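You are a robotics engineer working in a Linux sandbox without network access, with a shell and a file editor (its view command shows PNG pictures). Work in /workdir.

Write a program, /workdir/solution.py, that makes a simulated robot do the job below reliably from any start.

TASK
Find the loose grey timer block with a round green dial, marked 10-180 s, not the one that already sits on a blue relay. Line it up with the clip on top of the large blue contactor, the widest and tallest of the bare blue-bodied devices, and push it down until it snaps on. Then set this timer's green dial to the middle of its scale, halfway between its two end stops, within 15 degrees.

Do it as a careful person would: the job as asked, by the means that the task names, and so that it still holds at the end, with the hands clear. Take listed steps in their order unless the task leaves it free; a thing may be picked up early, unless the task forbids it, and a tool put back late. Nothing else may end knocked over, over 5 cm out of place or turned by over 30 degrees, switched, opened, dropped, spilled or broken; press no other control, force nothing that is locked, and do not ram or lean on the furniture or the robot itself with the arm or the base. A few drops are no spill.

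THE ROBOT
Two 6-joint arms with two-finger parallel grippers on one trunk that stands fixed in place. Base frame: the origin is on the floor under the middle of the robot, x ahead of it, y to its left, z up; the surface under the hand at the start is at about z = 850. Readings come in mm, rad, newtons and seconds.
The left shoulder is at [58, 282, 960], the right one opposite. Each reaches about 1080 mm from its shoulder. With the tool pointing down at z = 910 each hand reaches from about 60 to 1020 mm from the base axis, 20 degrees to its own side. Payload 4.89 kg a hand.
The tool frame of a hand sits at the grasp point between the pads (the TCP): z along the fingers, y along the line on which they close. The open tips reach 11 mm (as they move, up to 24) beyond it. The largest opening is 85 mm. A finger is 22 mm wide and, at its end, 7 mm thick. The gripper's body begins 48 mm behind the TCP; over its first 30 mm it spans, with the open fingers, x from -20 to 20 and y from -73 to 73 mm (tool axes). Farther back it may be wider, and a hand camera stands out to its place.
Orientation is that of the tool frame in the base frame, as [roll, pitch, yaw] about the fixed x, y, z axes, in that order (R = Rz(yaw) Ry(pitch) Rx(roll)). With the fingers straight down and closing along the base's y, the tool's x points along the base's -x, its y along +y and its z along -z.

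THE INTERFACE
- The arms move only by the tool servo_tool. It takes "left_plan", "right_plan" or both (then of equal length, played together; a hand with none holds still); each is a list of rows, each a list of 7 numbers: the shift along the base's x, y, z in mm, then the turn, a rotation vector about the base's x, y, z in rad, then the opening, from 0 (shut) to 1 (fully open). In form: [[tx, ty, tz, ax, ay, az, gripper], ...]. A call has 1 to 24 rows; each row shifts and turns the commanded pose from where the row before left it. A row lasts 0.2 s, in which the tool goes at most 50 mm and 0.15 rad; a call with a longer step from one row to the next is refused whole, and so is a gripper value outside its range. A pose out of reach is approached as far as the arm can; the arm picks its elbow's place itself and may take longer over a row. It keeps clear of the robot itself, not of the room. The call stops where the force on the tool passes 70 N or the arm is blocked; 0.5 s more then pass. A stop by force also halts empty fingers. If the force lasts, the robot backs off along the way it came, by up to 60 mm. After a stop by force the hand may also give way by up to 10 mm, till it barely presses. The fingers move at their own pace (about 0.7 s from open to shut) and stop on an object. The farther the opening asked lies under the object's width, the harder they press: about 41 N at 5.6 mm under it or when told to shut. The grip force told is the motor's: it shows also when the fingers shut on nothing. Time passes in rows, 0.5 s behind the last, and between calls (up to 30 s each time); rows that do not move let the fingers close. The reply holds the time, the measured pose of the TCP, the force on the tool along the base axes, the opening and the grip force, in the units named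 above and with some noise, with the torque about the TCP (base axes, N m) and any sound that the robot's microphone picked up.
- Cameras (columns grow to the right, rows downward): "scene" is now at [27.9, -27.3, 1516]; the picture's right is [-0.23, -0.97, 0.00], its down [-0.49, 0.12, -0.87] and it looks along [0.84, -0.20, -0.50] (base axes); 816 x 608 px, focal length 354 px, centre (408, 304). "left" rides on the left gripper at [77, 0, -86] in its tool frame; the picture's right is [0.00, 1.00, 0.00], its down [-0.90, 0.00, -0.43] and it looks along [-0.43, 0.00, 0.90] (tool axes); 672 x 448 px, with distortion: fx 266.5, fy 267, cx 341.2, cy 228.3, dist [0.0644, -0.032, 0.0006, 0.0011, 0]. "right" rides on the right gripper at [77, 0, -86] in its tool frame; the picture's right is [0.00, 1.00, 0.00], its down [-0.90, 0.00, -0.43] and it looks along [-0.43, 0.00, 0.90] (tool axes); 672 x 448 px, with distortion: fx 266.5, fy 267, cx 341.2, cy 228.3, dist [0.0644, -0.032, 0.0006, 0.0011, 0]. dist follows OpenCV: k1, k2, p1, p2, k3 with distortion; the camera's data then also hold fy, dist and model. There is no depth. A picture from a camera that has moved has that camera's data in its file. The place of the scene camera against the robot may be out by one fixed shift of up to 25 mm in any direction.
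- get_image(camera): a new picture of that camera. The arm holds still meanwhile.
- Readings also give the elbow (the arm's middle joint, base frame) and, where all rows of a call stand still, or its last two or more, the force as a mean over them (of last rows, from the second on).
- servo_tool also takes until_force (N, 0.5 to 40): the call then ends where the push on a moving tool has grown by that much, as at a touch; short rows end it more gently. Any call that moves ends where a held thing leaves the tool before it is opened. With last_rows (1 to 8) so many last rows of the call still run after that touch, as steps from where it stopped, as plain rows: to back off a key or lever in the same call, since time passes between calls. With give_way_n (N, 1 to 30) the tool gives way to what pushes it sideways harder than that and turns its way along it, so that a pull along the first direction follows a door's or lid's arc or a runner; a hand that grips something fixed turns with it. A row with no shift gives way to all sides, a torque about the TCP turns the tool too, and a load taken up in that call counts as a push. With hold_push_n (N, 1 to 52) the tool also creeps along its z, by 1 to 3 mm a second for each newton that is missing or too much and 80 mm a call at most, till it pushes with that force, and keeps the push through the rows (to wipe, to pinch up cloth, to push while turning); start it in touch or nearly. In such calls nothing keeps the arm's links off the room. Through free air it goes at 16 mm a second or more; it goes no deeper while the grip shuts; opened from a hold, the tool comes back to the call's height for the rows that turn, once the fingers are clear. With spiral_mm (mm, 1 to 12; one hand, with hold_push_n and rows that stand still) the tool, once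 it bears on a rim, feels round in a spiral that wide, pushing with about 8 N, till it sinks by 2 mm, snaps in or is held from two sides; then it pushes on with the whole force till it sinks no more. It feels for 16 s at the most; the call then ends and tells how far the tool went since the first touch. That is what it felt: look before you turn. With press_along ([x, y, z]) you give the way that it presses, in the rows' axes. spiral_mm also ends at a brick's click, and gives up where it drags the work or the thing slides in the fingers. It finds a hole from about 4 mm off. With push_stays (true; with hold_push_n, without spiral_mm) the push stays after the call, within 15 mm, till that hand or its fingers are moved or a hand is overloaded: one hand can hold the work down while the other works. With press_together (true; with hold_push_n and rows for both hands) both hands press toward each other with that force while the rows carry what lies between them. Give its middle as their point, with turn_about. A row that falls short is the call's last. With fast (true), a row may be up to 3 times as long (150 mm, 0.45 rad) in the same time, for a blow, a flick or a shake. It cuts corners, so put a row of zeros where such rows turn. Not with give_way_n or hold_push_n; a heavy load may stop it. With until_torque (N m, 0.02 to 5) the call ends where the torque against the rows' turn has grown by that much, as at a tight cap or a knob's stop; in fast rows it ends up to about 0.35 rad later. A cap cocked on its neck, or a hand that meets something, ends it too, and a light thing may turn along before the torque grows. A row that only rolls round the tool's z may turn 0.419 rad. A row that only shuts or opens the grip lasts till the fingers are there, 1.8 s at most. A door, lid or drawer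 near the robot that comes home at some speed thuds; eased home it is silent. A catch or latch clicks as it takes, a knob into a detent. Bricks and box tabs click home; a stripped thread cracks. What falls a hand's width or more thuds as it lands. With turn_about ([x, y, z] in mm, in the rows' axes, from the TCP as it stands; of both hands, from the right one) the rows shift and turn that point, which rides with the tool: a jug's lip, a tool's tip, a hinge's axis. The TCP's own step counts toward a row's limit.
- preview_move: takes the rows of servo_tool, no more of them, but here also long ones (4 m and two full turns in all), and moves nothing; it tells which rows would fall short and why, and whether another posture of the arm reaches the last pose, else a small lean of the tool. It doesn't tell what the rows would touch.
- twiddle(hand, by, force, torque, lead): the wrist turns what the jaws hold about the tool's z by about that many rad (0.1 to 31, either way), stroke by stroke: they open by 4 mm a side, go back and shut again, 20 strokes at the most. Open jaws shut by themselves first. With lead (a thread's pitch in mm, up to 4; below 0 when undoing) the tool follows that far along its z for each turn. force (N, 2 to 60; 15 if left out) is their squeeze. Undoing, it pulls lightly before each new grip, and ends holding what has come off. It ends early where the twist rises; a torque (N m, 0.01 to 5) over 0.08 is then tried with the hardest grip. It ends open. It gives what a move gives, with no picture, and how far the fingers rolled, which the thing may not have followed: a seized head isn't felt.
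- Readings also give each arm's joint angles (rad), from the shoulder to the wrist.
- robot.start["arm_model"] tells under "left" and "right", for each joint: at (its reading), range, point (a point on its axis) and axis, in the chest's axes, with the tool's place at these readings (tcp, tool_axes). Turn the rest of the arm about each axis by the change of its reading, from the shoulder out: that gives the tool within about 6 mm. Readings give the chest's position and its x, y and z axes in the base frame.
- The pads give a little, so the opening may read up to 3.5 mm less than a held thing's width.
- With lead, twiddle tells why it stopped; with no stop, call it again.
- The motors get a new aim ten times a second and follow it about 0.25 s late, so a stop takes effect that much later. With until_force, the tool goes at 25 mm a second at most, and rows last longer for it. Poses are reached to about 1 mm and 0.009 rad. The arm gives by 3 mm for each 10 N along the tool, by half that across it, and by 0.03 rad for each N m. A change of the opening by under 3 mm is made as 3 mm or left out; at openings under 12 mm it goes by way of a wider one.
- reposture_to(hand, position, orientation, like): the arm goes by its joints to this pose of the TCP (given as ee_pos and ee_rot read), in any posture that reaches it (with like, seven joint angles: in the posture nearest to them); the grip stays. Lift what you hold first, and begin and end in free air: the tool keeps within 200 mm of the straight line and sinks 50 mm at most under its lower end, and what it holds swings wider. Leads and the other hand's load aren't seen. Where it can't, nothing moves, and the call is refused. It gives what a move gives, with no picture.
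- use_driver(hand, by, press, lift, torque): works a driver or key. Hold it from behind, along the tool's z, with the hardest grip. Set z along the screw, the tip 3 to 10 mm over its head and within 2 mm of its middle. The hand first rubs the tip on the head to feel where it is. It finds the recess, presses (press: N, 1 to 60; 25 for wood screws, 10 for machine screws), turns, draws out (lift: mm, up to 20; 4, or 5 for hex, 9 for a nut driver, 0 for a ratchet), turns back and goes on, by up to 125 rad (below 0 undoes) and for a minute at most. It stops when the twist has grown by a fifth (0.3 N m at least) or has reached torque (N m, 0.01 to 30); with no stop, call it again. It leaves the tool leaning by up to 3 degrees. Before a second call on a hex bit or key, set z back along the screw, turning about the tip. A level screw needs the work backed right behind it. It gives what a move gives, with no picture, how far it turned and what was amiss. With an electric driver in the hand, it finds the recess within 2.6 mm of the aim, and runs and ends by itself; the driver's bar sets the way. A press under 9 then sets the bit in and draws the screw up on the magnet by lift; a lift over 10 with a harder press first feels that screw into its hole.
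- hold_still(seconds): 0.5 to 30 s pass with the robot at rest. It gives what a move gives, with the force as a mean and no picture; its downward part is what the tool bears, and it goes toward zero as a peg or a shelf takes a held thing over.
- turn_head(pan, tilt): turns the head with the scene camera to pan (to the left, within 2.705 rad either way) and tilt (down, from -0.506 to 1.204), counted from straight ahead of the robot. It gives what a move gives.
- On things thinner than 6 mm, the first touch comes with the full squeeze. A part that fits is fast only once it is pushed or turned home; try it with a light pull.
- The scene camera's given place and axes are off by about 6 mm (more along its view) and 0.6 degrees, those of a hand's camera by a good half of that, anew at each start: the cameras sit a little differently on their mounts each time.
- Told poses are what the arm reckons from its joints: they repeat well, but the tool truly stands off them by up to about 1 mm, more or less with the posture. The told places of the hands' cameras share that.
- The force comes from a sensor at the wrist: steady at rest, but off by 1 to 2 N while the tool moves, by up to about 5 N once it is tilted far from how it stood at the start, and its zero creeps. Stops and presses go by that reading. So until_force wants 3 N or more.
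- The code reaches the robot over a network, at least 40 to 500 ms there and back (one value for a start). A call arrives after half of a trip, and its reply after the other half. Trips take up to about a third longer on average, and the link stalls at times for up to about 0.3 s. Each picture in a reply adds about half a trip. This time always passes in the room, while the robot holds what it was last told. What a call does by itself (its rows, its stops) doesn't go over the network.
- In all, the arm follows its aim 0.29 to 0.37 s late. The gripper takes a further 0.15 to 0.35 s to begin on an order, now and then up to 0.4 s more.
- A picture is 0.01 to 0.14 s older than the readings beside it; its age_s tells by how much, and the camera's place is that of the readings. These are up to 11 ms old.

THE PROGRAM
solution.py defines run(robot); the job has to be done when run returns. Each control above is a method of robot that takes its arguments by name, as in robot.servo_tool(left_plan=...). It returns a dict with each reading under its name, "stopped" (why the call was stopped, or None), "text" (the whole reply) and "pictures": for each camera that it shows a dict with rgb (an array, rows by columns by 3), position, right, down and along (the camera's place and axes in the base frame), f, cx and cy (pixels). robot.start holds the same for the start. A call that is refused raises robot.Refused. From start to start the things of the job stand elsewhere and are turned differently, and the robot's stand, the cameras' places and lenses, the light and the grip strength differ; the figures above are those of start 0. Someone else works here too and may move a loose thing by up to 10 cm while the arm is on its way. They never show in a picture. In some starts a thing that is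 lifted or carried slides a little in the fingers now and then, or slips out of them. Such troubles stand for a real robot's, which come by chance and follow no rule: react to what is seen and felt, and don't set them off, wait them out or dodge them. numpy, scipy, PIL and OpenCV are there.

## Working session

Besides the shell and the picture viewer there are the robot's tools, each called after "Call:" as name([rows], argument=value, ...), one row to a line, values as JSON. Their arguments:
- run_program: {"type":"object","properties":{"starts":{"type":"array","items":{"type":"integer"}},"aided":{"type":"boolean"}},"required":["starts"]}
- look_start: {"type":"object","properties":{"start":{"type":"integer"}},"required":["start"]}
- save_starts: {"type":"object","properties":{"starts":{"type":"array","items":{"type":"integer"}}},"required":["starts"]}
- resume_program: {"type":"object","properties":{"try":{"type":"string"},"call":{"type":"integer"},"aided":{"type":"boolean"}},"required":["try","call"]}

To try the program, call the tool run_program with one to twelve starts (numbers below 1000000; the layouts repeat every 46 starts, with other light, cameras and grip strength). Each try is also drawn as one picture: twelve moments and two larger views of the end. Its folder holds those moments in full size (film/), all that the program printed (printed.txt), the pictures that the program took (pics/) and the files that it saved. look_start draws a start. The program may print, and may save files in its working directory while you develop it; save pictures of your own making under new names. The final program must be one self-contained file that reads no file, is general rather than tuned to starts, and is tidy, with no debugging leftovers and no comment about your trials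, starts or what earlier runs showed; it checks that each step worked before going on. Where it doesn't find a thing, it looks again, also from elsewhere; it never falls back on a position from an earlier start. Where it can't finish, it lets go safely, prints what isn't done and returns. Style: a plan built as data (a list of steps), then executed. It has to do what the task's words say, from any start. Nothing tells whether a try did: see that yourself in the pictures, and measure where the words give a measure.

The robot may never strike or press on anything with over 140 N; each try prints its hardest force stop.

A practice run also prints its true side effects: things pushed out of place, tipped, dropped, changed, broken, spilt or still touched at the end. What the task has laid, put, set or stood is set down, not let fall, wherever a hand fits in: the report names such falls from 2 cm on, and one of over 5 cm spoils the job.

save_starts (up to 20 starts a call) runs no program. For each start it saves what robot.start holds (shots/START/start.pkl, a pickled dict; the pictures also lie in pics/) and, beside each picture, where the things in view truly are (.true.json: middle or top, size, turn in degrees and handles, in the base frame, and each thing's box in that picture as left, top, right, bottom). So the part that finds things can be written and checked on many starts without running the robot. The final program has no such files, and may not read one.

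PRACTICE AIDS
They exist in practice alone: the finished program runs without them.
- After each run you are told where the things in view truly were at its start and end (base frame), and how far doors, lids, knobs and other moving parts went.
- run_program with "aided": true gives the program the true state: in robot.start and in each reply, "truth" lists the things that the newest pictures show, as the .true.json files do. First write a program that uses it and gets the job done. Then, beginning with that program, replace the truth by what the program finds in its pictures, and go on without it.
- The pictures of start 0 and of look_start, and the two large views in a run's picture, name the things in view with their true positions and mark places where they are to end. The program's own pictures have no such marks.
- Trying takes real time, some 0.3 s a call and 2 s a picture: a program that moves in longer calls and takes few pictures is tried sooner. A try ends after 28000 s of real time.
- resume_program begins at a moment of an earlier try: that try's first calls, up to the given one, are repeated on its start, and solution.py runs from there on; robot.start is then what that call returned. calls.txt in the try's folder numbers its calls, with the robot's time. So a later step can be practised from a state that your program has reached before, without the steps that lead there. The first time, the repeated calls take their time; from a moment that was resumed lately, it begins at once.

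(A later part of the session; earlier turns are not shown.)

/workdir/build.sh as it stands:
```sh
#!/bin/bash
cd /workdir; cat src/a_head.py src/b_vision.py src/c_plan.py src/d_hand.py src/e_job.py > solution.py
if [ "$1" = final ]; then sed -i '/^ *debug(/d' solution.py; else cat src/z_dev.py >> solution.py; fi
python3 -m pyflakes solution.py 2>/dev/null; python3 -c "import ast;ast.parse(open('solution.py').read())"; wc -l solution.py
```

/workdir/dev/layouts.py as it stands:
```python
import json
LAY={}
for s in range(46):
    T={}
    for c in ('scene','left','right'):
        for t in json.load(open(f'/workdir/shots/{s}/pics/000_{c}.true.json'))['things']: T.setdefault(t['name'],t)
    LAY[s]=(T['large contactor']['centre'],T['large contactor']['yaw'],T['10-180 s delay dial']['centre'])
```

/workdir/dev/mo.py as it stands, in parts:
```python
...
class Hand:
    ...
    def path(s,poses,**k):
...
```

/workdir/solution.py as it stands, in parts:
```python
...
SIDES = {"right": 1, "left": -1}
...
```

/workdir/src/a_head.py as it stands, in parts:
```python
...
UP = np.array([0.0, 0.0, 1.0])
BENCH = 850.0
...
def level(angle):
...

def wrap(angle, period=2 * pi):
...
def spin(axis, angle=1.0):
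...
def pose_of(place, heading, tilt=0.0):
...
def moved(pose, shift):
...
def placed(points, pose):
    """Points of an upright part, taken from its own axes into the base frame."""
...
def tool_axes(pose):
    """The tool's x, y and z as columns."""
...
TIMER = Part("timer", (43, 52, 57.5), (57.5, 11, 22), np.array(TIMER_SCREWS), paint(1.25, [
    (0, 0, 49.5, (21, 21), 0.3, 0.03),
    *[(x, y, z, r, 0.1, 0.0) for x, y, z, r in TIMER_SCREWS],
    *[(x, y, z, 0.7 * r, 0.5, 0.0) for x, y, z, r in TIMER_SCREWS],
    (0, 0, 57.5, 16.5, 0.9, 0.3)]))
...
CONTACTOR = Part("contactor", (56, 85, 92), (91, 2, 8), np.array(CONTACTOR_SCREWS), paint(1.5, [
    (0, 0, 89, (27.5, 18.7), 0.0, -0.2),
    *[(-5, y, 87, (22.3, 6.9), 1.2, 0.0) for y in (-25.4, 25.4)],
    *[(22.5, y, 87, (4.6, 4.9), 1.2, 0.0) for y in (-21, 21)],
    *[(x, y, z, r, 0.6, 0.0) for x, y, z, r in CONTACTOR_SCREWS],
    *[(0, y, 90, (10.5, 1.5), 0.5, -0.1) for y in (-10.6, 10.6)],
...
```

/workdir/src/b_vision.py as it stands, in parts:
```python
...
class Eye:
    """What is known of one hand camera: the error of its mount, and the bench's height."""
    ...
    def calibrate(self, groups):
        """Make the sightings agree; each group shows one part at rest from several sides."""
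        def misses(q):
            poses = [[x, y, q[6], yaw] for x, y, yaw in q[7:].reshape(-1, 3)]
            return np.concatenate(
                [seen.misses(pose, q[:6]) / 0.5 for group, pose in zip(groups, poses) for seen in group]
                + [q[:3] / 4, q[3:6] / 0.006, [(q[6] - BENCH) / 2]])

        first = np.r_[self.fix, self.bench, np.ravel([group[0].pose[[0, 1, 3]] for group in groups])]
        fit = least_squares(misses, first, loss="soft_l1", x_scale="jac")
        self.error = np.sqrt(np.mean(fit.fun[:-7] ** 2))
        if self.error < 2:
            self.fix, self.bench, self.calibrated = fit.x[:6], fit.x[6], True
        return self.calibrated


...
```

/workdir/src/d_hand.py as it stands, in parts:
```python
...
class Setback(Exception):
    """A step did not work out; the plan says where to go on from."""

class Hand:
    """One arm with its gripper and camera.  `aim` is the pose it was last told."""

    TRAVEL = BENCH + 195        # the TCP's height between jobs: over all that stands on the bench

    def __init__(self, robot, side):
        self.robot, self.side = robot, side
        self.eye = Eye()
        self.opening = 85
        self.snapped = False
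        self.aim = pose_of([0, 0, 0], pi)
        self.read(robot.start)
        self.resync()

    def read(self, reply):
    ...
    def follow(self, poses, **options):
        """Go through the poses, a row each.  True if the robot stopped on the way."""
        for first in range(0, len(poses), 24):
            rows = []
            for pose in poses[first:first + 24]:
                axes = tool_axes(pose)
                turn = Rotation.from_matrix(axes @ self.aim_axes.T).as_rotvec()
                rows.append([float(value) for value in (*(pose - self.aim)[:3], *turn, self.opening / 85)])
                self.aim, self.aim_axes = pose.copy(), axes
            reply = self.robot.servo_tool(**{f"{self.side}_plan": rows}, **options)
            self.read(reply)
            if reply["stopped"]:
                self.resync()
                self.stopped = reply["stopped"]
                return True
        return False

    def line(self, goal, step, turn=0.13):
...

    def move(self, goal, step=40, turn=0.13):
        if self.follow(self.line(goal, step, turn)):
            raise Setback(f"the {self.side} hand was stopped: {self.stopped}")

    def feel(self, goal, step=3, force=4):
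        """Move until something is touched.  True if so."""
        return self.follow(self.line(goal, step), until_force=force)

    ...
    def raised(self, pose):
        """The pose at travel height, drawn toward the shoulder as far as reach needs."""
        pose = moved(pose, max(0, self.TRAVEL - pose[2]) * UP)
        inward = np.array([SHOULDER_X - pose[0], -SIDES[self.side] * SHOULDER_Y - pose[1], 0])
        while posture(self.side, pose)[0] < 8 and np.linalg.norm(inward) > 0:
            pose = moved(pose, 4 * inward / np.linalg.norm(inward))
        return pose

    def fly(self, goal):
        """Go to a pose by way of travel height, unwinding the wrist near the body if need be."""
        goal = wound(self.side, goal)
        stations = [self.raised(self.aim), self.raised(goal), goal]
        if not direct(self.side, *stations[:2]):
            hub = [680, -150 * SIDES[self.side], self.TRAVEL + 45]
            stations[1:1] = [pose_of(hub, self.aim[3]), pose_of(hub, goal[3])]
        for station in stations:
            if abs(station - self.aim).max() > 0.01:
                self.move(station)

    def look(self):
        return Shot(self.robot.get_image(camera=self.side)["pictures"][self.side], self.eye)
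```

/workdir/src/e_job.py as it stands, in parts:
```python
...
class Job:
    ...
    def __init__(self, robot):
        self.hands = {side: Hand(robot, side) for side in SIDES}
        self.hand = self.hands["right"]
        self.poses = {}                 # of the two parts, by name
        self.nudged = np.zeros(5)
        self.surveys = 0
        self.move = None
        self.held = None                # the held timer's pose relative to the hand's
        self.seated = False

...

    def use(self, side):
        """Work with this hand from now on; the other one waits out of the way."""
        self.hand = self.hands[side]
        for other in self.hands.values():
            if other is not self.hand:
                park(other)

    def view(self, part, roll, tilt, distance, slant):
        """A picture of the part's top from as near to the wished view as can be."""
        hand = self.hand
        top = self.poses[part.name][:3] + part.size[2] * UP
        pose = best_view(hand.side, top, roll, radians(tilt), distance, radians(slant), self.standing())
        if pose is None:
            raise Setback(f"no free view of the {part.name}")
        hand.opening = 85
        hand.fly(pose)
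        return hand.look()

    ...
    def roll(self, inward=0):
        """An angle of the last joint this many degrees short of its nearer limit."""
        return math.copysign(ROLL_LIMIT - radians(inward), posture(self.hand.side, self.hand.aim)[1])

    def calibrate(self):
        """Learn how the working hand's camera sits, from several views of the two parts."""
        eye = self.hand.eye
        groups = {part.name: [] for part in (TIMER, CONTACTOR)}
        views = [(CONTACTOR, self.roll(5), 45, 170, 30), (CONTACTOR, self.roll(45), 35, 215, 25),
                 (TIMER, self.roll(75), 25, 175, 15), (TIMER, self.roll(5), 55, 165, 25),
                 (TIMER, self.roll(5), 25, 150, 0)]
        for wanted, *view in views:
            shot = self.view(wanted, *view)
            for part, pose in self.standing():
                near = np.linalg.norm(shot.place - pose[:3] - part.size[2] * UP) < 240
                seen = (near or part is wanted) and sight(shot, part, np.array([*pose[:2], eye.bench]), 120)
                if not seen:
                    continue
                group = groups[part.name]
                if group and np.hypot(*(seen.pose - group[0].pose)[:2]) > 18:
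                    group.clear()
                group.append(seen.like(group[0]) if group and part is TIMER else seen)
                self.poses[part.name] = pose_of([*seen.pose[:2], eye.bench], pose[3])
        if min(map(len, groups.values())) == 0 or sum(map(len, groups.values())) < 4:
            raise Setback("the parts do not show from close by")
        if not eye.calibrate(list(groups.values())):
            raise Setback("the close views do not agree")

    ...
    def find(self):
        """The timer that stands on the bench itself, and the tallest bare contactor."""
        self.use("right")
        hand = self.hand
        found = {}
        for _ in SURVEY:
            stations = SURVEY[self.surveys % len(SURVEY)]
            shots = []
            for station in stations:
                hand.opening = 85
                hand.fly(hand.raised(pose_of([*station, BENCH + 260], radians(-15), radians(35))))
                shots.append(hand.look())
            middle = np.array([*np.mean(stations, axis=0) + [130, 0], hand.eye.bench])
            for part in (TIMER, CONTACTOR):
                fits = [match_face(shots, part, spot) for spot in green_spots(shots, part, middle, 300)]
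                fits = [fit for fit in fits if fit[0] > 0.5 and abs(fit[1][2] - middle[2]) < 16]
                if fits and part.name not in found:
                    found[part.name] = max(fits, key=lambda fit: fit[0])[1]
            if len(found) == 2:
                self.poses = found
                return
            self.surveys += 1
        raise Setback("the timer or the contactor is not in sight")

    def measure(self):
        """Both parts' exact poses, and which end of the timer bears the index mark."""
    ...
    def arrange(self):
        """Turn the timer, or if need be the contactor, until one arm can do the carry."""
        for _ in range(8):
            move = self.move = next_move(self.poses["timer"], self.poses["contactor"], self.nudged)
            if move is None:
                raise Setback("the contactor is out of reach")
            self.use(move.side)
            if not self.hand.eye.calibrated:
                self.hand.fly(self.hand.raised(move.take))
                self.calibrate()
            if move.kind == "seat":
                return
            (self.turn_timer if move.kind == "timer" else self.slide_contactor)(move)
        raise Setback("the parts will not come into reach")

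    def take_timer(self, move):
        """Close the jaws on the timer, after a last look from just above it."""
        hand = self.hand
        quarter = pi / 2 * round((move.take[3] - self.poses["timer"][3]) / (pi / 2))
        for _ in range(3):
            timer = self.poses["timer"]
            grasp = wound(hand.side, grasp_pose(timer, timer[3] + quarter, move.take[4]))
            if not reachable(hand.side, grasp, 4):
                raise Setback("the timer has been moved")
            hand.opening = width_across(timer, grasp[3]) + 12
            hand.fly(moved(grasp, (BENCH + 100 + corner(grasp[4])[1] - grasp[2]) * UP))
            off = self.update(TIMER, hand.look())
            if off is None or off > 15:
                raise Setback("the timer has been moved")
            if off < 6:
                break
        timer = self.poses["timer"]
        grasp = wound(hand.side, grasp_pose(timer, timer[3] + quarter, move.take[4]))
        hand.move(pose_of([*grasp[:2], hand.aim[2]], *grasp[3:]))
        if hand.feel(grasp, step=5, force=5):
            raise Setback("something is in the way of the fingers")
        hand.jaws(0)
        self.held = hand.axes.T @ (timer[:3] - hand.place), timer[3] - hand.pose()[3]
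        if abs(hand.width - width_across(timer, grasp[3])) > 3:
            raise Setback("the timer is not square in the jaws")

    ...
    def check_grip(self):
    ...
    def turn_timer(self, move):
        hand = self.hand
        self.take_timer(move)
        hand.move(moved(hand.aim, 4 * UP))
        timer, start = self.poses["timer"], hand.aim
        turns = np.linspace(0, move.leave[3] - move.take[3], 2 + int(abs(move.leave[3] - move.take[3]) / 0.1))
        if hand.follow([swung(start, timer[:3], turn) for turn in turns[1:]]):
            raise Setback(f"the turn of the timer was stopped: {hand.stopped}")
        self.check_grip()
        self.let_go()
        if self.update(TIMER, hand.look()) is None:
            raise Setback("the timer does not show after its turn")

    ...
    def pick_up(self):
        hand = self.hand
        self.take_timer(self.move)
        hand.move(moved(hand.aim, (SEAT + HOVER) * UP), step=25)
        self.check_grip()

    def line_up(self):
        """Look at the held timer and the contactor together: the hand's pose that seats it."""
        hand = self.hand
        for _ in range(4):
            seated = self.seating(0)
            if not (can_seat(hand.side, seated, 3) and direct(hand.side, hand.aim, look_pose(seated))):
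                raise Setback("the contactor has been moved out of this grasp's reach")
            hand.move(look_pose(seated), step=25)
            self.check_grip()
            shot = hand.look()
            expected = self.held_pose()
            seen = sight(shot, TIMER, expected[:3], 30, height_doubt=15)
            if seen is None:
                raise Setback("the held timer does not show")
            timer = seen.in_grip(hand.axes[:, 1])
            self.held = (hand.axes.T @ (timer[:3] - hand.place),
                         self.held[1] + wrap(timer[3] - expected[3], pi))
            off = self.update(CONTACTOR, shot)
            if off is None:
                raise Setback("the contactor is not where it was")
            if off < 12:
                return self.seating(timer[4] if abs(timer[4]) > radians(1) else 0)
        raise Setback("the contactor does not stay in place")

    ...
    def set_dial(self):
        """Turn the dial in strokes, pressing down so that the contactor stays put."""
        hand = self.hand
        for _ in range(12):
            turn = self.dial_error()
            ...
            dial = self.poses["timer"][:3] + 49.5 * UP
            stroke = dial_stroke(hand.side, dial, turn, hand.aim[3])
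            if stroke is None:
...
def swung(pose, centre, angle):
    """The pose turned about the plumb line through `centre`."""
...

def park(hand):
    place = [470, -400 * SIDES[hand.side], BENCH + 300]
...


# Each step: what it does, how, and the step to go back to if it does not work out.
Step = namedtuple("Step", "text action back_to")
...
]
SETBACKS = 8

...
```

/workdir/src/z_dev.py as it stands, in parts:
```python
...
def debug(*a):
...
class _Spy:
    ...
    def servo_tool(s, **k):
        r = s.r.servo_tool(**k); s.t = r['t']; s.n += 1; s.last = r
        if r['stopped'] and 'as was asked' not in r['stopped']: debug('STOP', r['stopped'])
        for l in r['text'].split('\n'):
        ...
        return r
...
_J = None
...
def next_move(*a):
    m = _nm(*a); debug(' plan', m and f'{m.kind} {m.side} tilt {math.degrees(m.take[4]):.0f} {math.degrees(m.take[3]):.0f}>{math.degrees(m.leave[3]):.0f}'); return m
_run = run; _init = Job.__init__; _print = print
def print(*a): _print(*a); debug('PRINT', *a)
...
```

```bash
cd /workdir && cp -r src src_v1 && cat > src/c_plan.py <<'E'
# ------------------------------------------------------------ reach and room

SHOULDER_X, SHOULDER_Y, SHOULDER_Z = 60, 420, 960
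ARM, SIDESTEP, WRIST, HAND = 817, 134, 100, 242     # link lengths of the 6-joint arm
WRIST_RADIUS = 60
ROLL_LIMIT = 3.02
CAMERA = np.array([77.0, 0.0, -86.0])
SEAT = 90           # height of the clipped-on timer's underside over the bench
HOVER = 28          # the carried timer passes this far over the seat
NUDGE = 35, radians(21)     # the contactor is shifted and turned by no more than this

# The bench, counted from the place where the timer is first seen: a free lane runs along
# x; devices and bins stand on both sides of it, and tall test gear at the back right.
LANE, EDGE = 105, -125
CLUTTER = 90
GEAR_X, GEAR_Y, GEAR = 120, -260, 185


class Arm:
    """Which poses one arm can take."""

    def __init__(self, side):
        self.side, self.sign = side, 1 if side == "right" else -1
        self.home = None            # where the timer was first seen
        self.bumps = []             # places where the wrist has been blocked

    def posture(self, pose):
        """Reach to spare, angle of the last joint, and the places of the forearm's end
        and of the wrist's two corners."""
        s = self.sign
        (xx, yx, zx), (xy, yy, zy), (xz, _, zz) = tool_axes(pose)
        wrist = pose[:3] - HAND * np.array([zx, zy, zz])
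        wx, wy = wrist[0] - SHOULDER_X, wrist[1] + s * SHOULDER_Y
        plane = math.atan2(wy, wx) - s * math.asin(min(1, SIDESTEP / math.hypot(wx, wy)))
        c, n = cos(plane), sin(plane)
        link = np.array([-zz * c, -zz * n, zx * c + zy * n]) / math.hypot(zz, zx * c + zy * n)
        roll = math.atan2(link @ (yx, yy, 0), -link @ (xx, xy, xz))
        plain = plane + pi - pose[3]
        bend = wrist - WRIST * link
        end = bend + (s * SIDESTEP * n, -s * SIDESTEP * c, 0)
        margin = ARM - math.dist(end, (SHOULDER_X, -s * SHOULDER_Y, SHOULDER_Z))
        return margin, plain + wrap(roll - plain), (end, bend, wrist)

    def wound(self, pose):
        """The same pose, its heading counted so that the last joint is within a half turn."""
        return pose + [0, 0, 0, 2 * pi * round(self.posture(pose)[1] / (2 * pi)), 0]

    def over_clutter(self, joint):
        if self.home is None:
            return True
        x, y, z = joint - self.home
        if x > GEAR_X - WRIST_RADIUS and y < GEAR_Y + WRIST_RADIUS:
            return z > GEAR + WRIST_RADIUS
        return z > WRIST_RADIUS + (12 if x < EDGE - WRIST_RADIUS else CLUTTER - 5)

    def reachable(self, pose, spare=8):
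        margin, roll, joints = self.posture(pose)
        return (margin > spare and abs(roll) < ROLL_LIMIT and all(map(self.over_clutter, joints))
                and all(math.dist(joints[0], bump) > 40 for bump in self.bumps))

    def direct(self, start, goal):
        """Whether the hand can go straight from one pose to the other."""
        return all(self.reachable(start + t * (goal - start), 4) for t in np.linspace(0, 1, 20)[1:])

    def has_room(self, pose, opening, contactor):
        """Whether a hand that reaches down into the lane keeps off everything."""
        points = hand_points(pose, opening)
        _, y, z = (points - self.home).T
        return gap(points, CONTACTOR, contactor) > 4 and (z[abs(y) > LANE] > CLUTTER).all()


def hand_points(pose, opening):
    """Points on the skin of fingers, gripper and camera."""
    inner = opening / 2
    slabs = [(22, 11, inner, inner + 8), (2, 11, inner, inner + 11), (-20, 14, inner, inner + 18),
             (-48, 20, 0, inner + 32), (-78, 20, 0, inner + 32), (-78, 38, 0, 30), (-130, 42, 0, 35)]
    points = [(sx * x, sy * y, z) for z, x, *span in slabs for y in np.linspace(*span, 3)
              for sx, sy in product((-1, 0, 1), (-1, 1))]
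    points += [CAMERA + corner for corner in product((-24, 24), repeat=3)]
    return np.array(points) @ tool_axes(pose).T + pose[:3]


def gap(points, part, pose):
    """The least distance from the points to the part's box."""
    local = (points - pose[:3]) @ spin(UP, pose[3]) - part.size[2] / 2 * UP
    return np.linalg.norm((abs(local) - np.array(part.size) / 2).clip(0), axis=1).min()


# --------------------------------------------------------------------- plans

# A move takes the timer onto the "seat", or gives the "timer" or the "contactor" a turn on the bench.
Move = namedtuple("Move", "cost kind arm take leave")
QUARTERS = pi / 2 * np.arange(4)


def on_ends(pose, heading):
    """Whether jaws at this heading close along the part's y, its longer way."""
    return abs(cos(heading - pose[3])) > 0.7


def width_across(timer, heading):
    return 50 if on_ends(timer, heading) else 43


def corner(tilt):
    """How far ahead of the TCP, and how far below it, the fingertips' lowest corner lies."""
    return 22.5 * sin(tilt) - 11 * cos(tilt), 22.5 * cos(tilt) + 11 * sin(tilt)


def grasp_pose(timer, heading, tilt):
    """The hand's pose on the timer.  On the ribbed ends it stays above the release catch."""
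    height, short = (27.5 + corner(tilt)[1], 6) if on_ends(timer, heading) else (38, 10)
    return pose_of(timer[:3] + height * UP - short * sin(tilt) * level(heading), heading, tilt)


def look_pose(seated):
    """Where the camera sees the contactor's top past the held timer."""
    ahead = CAMERA[0] * cos(seated[4]) + CAMERA[2] * sin(seated[4])
    return moved(seated, HOVER * UP - (62 + 0.75 * max(0, 25 - ahead)) * level(seated[3]))


def can_seat(arm, seated, spare=8):
    return all(arm.reachable(pose, spare) for pose in (seated, moved(seated, HOVER * UP), look_pose(seated)))


def can_take(arm, grasp, timer, contactor):
    return (arm.reachable(grasp) and arm.reachable(moved(grasp, (SEAT + HOVER) * UP))
            and arm.has_room(grasp, width_across(timer, grasp[3]) + 12, contactor))


def placings(arms, contactor):
    """Hand poses that seat the timer, each with what speaks against it."""
    found = []
    for arm, quarter, tilt in product(arms, QUARTERS, np.radians([15, 25, 35, 45, 50, 55, 58])):
        seated = arm.wound(grasp_pose(moved(contactor, SEAT * UP), contactor[3] + quarter, tilt))
        if can_seat(arm, seated):
            margin, roll, _ = arm.posture(seated)
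            cost = (0.9 * on_ends(contactor, seated[3]) + 0.2 * (arm.side == "left") + tilt ** 2
                    + max(0, 30 - margin) / 40 + 4 * max(0, abs(roll) - 2.95))
            found.append((arm, quarter, seated, cost))
    return found


def carries(timer, contactor, ways):
    """The moves that take the timer, as it stands, straight onto the contactor."""
    for (arm, quarter, seated, cost), half in product(ways, (0, pi)):
        take = arm.wound(grasp_pose(timer, timer[3] + quarter + half, seated[4]))
        swing = abs(take[3] - seated[3])
        if (swing < radians(120) and can_take(arm, take, timer, contactor)
                and arm.direct(moved(take, (SEAT + HOVER) * UP), look_pose(seated))):
            spare = min(arm.posture(take)[0], 40)
            yield Move(cost + 0.2 * swing + (40 - spare) / 200, "seat", arm, take, seated)


def timer_turns(arms, timer, contactor, step):
    """For each turn of the timer on the bench, counted in steps up to a half turn,
    the cheapest series of grasps that gets there: (its cost, its first move)."""
    count = round(pi / step)
    moves = []
    for arm, tilt, quarter in product(arms, np.radians([15, 25, 35, 45]), QUARTERS[:2]):
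        circle = []
        for k in range(2 * count):
            standing = timer + [0, 0, 0, k * step, 0]
            pose = arm.wound(grasp_pose(standing, standing[3] + quarter, tilt))
            circle.append((can_take(arm, pose, standing, contactor), k % count, pose))
        circle.sort(key=lambda entry: entry[2][3])
        cost = 1 + 0.2 * (quarter == 0) + 0.5 * (arm.side == "left") + 0.2 * tilt
        for free, arc in groupby(circle, key=lambda entry: entry[0]):
            for (_, start, take), (_, end, leave) in permutations(arc if free else [], 2):
                swing = abs(leave[3] - take[3])
                moves.append((start, end, Move(cost + 0.05 * swing, "timer", arm, take, leave)))
    routes = {0: (0, None)}
    for _, (start, end, move) in product(range(3), moves):
        if start in routes and routes[start][0] + move.cost < routes.get(end, (np.inf,))[0]:
            routes[end] = (routes[start][0] + move.cost, routes[start][1] or move)
    return routes


def timer_move(arms, timer, contactor):
    """The first move of the cheapest series that seats the timer, with the whole cost."""
    step = radians(5)
    ways = placings(arms, contactor)
    routes = timer_turns(arms, timer, contactor, step) if ways else {}
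    best = None
    for k, (cost, first) in sorted(routes.items(), key=lambda route: route[1][0]):
        if best and cost >= best.cost:
            break
        for carry in carries(timer + [0, 0, 0, k * step, 0], contactor, ways):
            if not best or cost + carry.cost < best.cost:
                best = (first or carry)._replace(cost=cost + carry.cost)
    return best


def slides(arms, contactor, goal):
    """The moves that slide the contactor, held by its top, to `goal`."""
    for arm, quarter, askew, tilt in product(arms, QUARTERS, np.radians([0, -5, 5, -10, 10]),
                                             np.radians([35, 45, 55, 62])):
        ahead, below = corner(tilt)
        heading = contactor[3] + quarter + askew
        take, leave = (arm.wound(pose_of(pose[:3] + (79 + below) * UP - (ahead + 5) * level(heading + turn),
                                         heading + turn, tilt))
                       for pose, turn in ((contactor, 0), (goal, goal[3] - contactor[3])))
        if arm.reachable(take) and arm.reachable(moved(take, 25 * UP)) and arm.direct(take, leave):
            cost = 3 * abs(askew) + 0.3 * on_ends(contactor, heading) + 0.2 * (arm.side == "left") + 0.3 * tilt
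            yield Move(cost, "contactor", arm, take, leave)


def next_move(arms, timer, contactor, nudged):
    """What to do next.  The contactor is touched only if the timer cannot be seated on it
    as it stands; `nudged` is how far it has been shifted and turned already."""
    move = timer_move(arms, timer, contactor)
    if move:
        return move
    moves = []
    corners = np.array(list(product((-1, 0, 1), (-1, 0, 1), [1]))) * TIMER.size / 2
    for turn, (pull, way) in product(np.radians([0, -10, 10, -18, 18]),
                                     [(0, 0), (30, pi), (30, pi - 1), (30, pi + 1)]):
        change = pose_of(pull * level(way), turn)
        goal, total = contactor + change, nudged + change
        middle = arms[0].home[1]
        in_lane = not pull or abs(goal[1] - middle) < max(LANE - 50, abs(contactor[1] - middle) - 20)
        if (np.hypot(*total[:2]) <= NUDGE[0] and abs(total[3]) <= NUDGE[1] and in_lane
                and gap(placed(corners, timer), CONTACTOR, goal) > 8):
            slide = min(slides(arms, contactor, goal), key=lambda move: move.cost, default=None)
            then = slide and timer_move(arms, timer, goal)
            if then:
                moves.append(slide._replace(cost=slide.cost + then.cost + abs(turn) + pull / 60))
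    return min(moves, key=lambda move: move.cost, default=None)


def view_pose(target, heading, tilt, distance, off_axis):
    """The pose whose camera has `target` at this distance, `off_axis` from the tool's z."""
    pose = pose_of([0, 0, 0], heading, tilt)
    ray = np.array([-sin(off_axis), 0, cos(off_axis)])
    return moved(pose, target - tool_axes(pose) @ (CAMERA + distance * ray))


def best_view(arm, target, roll, tilt, distance, slant, standing):
    """The free and reachable view of `target` that comes nearest to the wished one.
    `slant` is the line of sight's angle from the plumb; `standing` lists (part, pose)."""
    views = []
    for heading, lean, off_axis, farther in product(np.radians(range(-180, 180, 10)), np.radians(range(15, 60, 10)),
                                                    np.radians([5, 15, 25, 35]), (0, 25, 50)):
        pose = arm.wound(view_pose(target, heading, lean, distance + farther, off_axis))
        if arm.reachable(pose, 12):
            views.append((abs(arm.posture(pose)[1] - roll) + abs(lean - tilt)
                          + 3 * abs(lean - off_axis - slant) + farther / 80, pose))
    for _, pose in sorted(views, key=lambda view: view[0]):
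        points = hand_points(pose, 85)
        if points[:, 2].min() > BENCH + CLUTTER - 15 and all(gap(points, *thing) > 15 for thing in standing):
            return pose
    return None


def dial_pose(dial, heading, tilt):
    """The hand's pose with the fingertips' corners beside the dial, just over the timer's top."""
    ahead, below = corner(tilt)
    return pose_of(dial + (below + 1.5) * UP - ahead * level(heading), heading, tilt)


def dial_stroke(arm, dial, turn, near):
    """Tilt and the two headings of a stroke that gives as much of `turn` as the arm can,
    beginning if possible near the heading `near`."""
    strokes = []
    for tilt in np.radians([15, 25, 35, 45, 55, 62]):
        circle = sorted((arm.wound(dial_pose(dial, heading, tilt)) for heading in np.radians(range(0, 360, 2))),
                        key=lambda pose: pose[3] * np.sign(turn))
        for free, arc in groupby(circle, key=lambda pose: arm.reachable(pose, 12)
                                 and arm.reachable(moved(pose, 20 * UP), 12)):
            headings = np.array([pose[3] for pose in arc])
            for start in headings if free else []:
                swing = min(abs(turn), abs(headings[-1] - start))
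                cost = -3 * swing + tilt + 0.2 * abs(start - near)
                strokes.append((cost, tilt, start, start + math.copysign(swing, turn)))
    return min(strokes)[1:] if strokes else None


E
cat > dev/t5.py <<'E'
import sys,time; sys.path.insert(0,'/workdir/dev')
from layouts import LAY
exec(''.join(open('/workdir/src/%s.py'%n).read() for n in('a_head','b_vision','c_plan')))
D=lambda a:round(math.degrees(wrap(a)))
def mkarms(T):
    A=[Arm('right'),Arm('left')]
    for a in A: a.home=T[:3].copy()
    return A
def sim(T,C,A=None):
    o=''; N=np.zeros(5); T=T.copy(); C=C.copy(); A=A or mkarms(T)
    for i in range(6):
        m=next_move(A,T,C,N)
        if m is None: return o+' NONE'
        P=C if m.kind=='contactor' else T
        o+=f' {"C" if m.kind=="contactor" else ""}{m.arm.side[0]}{"XY"[int(on_ends(P,m.take[3]))]}{D(m.take[4])} {D(m.take[3])}>{D(m.leave[3])}'
        if m.kind=='seat':
            st=dial_stroke(m.arm,C[:3]+139.5*UP,pi/2,m.leave[3])
            return o+f' m{m.arm.posture(m.leave)[0]:.0f} d{st and D(st[2]-st[1])}'
        d=m.leave[3]-m.take[3]; new=m.leave[:3]+spin(UP,d)@(P[:3]-m.take[:3])
        if P is C: N+=pose_of(new-C[:3],d); o+=f'({np.linalg.norm(new-C[:3]):.0f}mm)'
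        P[:3]=new; P[3]+=d; o+=','
    return o+' LOOP'
def lay(s):
    c,y,d=LAY[s]; return pose_of([d[0],d[1],850],-pi/2),pose_of([c[0],c[1],850],radians(y))
if __name__=='__main__':
  for s in map(int,sys.argv[1:] or LAY): print(f'{s}:'+sim(*lay(s)),end=' | ' if s%3<2 else '\n')
E
time python3 dev/t5.py
```

```text
0: rY15 90>120, rY35 -60>-8 m28 d36 | 1: rX45 0>-13 m154 d66 | 2: rX45 0>-5 m33 d24
3: rX15 0>-105, rX35 75>73 m51 d62 | 4: rY25 90>39 m50 d64 | 5: ClX35 13>3(0mm), rX50 0>3 m134 d54
6: rX15 0>-85, lX15 -85>-84 m26 d74 | 7: rX45 0>5 m40 d24 | 8: rX58 0>8 m145 d52
9: rY50 90>31 m24 d30 | 10: CrX55 51>41(30mm), rX15 0>-125, rX45 55>51 m35 d46 | 11: rX25 0>-43 m43 d60
12: rX15 0>-95, rX25 85>79 m25 d68 | 13: rX45 0>-1 m35 d22 | 14: rX25 0>-1 m32 d46
15: lX50 0>-2 m27 d36 | 16: lY45 -90>-35, rY25 -35>3 m35 d46 | 17: CrX55 62>44(30mm), rX15 0>-80, rX45 100>54 m28 d42
18: rX15 0>-35, rX15 145>58 m57 d74 | 19: rX55 0>-7 m27 d14 | 20: CrX35 -2>-12(0mm), rX25 0>-7 m39 d48
21: lX15 0>30, rX15 30>28 m27 d68 | 22: lY35 -90>-31 m33 d50 | 23: rX50 0>-9 m32 d28
24: rY35 90>32 m28 d48 | 25: rY15 90>95, lY45 -85>-35, rY35 -35>0 m33 d32 | 26: rX35 0>-1 m43 d34
27: rX15 0>-90, rX25 90>46 m41 d64 | 28: rX15 0>-80, lX15 -80>-79 m34 d76 | 29: rY25 -90>-9 m37 d50
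30: rY25 90>25 m55 d64 | 31: lY45 -90>-32 m75 d54 | 32: rX15 0>-80, rX35 100>43 m22 d50
33: rX15 0>-75, lX45 -75>-76 m22 d50 | 34: lX25 0>-5 m56 d48 | 35: rY15 90>95, lX45 5>20, rX50 20>34 m24 d30
36: rX35 0>-29 m33 d46 | 37: lY35 -90>-60 m27 d52 | 38: rX25 0>-5 m23 d44
39: rX15 0>-100, rX35 80>68 m28 d60 | 40: rY15 90>120, rX50 30>37 m30 d24 | 41: rY15 -90>7 m29 d50
42: rX50 0>-34 m19 d36 | 43: CrX55 -11>-1(0mm), rX55 0>-1 m23 d12 | 44: ClX55 -70>-60(0mm), rY35 90>30 m59 d58
45: lX15 0>53 m87 d90 | 
real	0m24.584s
user	0m23.810s
sys	0m0.183s
```

```bash
cd /workdir && python3 - <<'E'
s=open('src/d_hand.py').read()
s=s.replace('''class Hand:
    """One arm''','''class Hand(Arm):
    """One arm''')
s=s.replace('''        self.robot, self.side = robot, side
        self.eye = Eye()
        self.opening = 85
        self.snapped = False
''','''        super().__init__(side)
        self.robot = robot
        self.eye = Eye()
        self.opening = 85
        self.snapped = False
''')
s=s.replace('''"""Go through the poses, a row each.  True if the robot stopped on the way."""''','''"""Go through the poses, a row each.  Gives the reason if the robot stopped on the way."""''')
s=s.replace('''                self.stopped = reply["stopped"]
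                return True
        return False
''','''                if "blocked" in reply["stopped"]:
                    self.bumps.append(self.posture(self.aim)[2][0])
                return reply["stopped"]
        return None
''')
s=s.replace('''    def move(self, goal, step=40, turn=0.13):
        if self.follow(self.line(goal, step, turn)):
            raise Setback(f"the {self.side} hand was stopped: {self.stopped}")
''','''    def trace(self, poses):
        stopped = self.follow(poses)
        if stopped:
            raise Setback(stopped)

    def move(self, goal, step=40, turn=0.13):
        self.trace(self.line(goal, step, turn))
''')
s=s.replace("return self.follow(self.line(goal, step), until_force=force)","return bool(self.follow(self.line(goal, step), until_force=force))")
s=s.replace("-SIDES[self.side] * SHOULDER_Y","-self.sign * SHOULDER_Y").replace("posture(self.side, pose)[0]","self.posture(pose)[0]")
s=s.replace("wound(self.side, goal)","self.wound(goal)").replace("direct(self.side, *stations[:2])","self.direct(*stations[:2])").replace("-150 * SIDES[self.side]","-150 * self.sign")
s=s.replace('''    def look(self):''','''    def park(self):
        place = [470, -400 * self.sign, BENCH + 300]
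        if np.linalg.norm(self.aim[:3] - place) > 5:
            self.move(self.raised(self.aim))
            self.move(pose_of(place, np.clip(self.aim[3], radians(30), radians(330))))

    def look(self):''')
open('src/d_hand.py','w').write(s)
s=open('src/e_job.py').read()
s=s.replace('''        self.hands = {side: Hand(robot, side) for side in SIDES}
        self.hand = self.hands["right"]
''','''        self.hands = [Hand(robot, "right"), Hand(robot, "left")]
        self.hand = self.hands[0]
''')
s=s.replace('''    def use(self, side):
        """Work with this hand from now on; the other one waits out of the way."""
        self.hand = self.hands[side]
        for other in self.hands.values():
            if other is not self.hand:
                park(other)
''','''    def use(self, hand):
        """Work with this hand from now on; the other one waits out of the way."""
        self.hand = hand
        for other in self.hands:
            if other is not hand:
                other.park()
''')
s=s.replace("best_view(hand.side,","best_view(hand,").replace("posture(self.hand.side, self.hand.aim)","self.hand.posture(self.hand.aim)")
s=s.replace('''                if not seen:
                    continue
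''','''                if not seen or len(seen.numbers) < 0.8 * len(part.screws):
                    continue
''')
s=s.replace('self.use("right")','self.use(self.hands[0])').replace("self.use(move.side)","self.use(move.arm)")
s=s.replace('''                self.poses = found
                return
''','''                self.poses = found
                for arm in self.hands:
                    if arm.home is None:
                        arm.home = np.array([*found["timer"][:2], BENCH])
                return
''')
s=s.replace('next_move(self.poses','next_move(self.hands, self.poses')
s=s.replace("wound(hand.side, ","hand.wound(").replace("reachable(hand.side, ","hand.reachable(").replace("direct(hand.side, ","hand.direct(").replace("can_seat(hand.side, ","can_seat(hand, ").replace("dial_stroke(hand.side,","dial_stroke(hand,")
s=s.replace('''        if hand.follow([swung(start, timer[:3], turn) for turn in turns[1:]]):
            raise Setback(f"the turn of the timer was stopped: {hand.stopped}")
''','''        hand.trace([swung(start, timer[:3], turn) for turn in turns[1:]])
''')
s=s.replace("self.hands.values()","self.hands")
i=s.index("def park(hand):"); j=s.index("# Each step:")
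s=s[:i]+s[j:]
s=s.replace("hand.move(moved(hand.aim, (SEAT + HOVER) * UP), step=25)\n        self.check_grip()","hand.move(moved(hand.aim, (SEAT + HOVER) * UP), step=10)\n        self.check_grip()")
s=s.replace("SETBACKS = 8","SETBACKS = 3")
open('src/e_job.py','w').write(s)
s=open('src/b_vision.py').read()
s=s.replace("if self.error < 2:","if self.error < 1:")
open('src/b_vision.py','w').write(s)
s=open('src/z_dev.py').read()
s=s.replace("{m.side}","{m.arm.side}")
s=s.replace("debug('STOP', r['stopped'])","debug('STOP', r['stopped'][:90], np.array(r[_J.hand.side+'_ee_pos']))")
open('src/z_dev.py','w').write(s)
E
./build.sh; grep -n "SIDES\|\.side" src/e_job.py src/d_hand.py
```

```text
1166 solution.py
src/d_hand.py:23:        self.place = np.array(reply[f"{self.side}_ee_pos"], float)
src/d_hand.py:24:        self.axes = Rotation.from_euler("xyz", reply[f"{self.side}_ee_rot"]).as_matrix()
src/d_hand.py:25:        self.force = np.array(reply[f"{self.side}_ft_force"], float)
src/d_hand.py:26:        self.width = reply[f"{self.side}_width"]
src/d_hand.py:46:            reply = self.robot.servo_tool(**{f"{self.side}_plan": rows}, **options)
src/d_hand.py:112:        return Shot(self.robot.get_image(camera=self.side)["pictures"][self.side], self.eye)
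```

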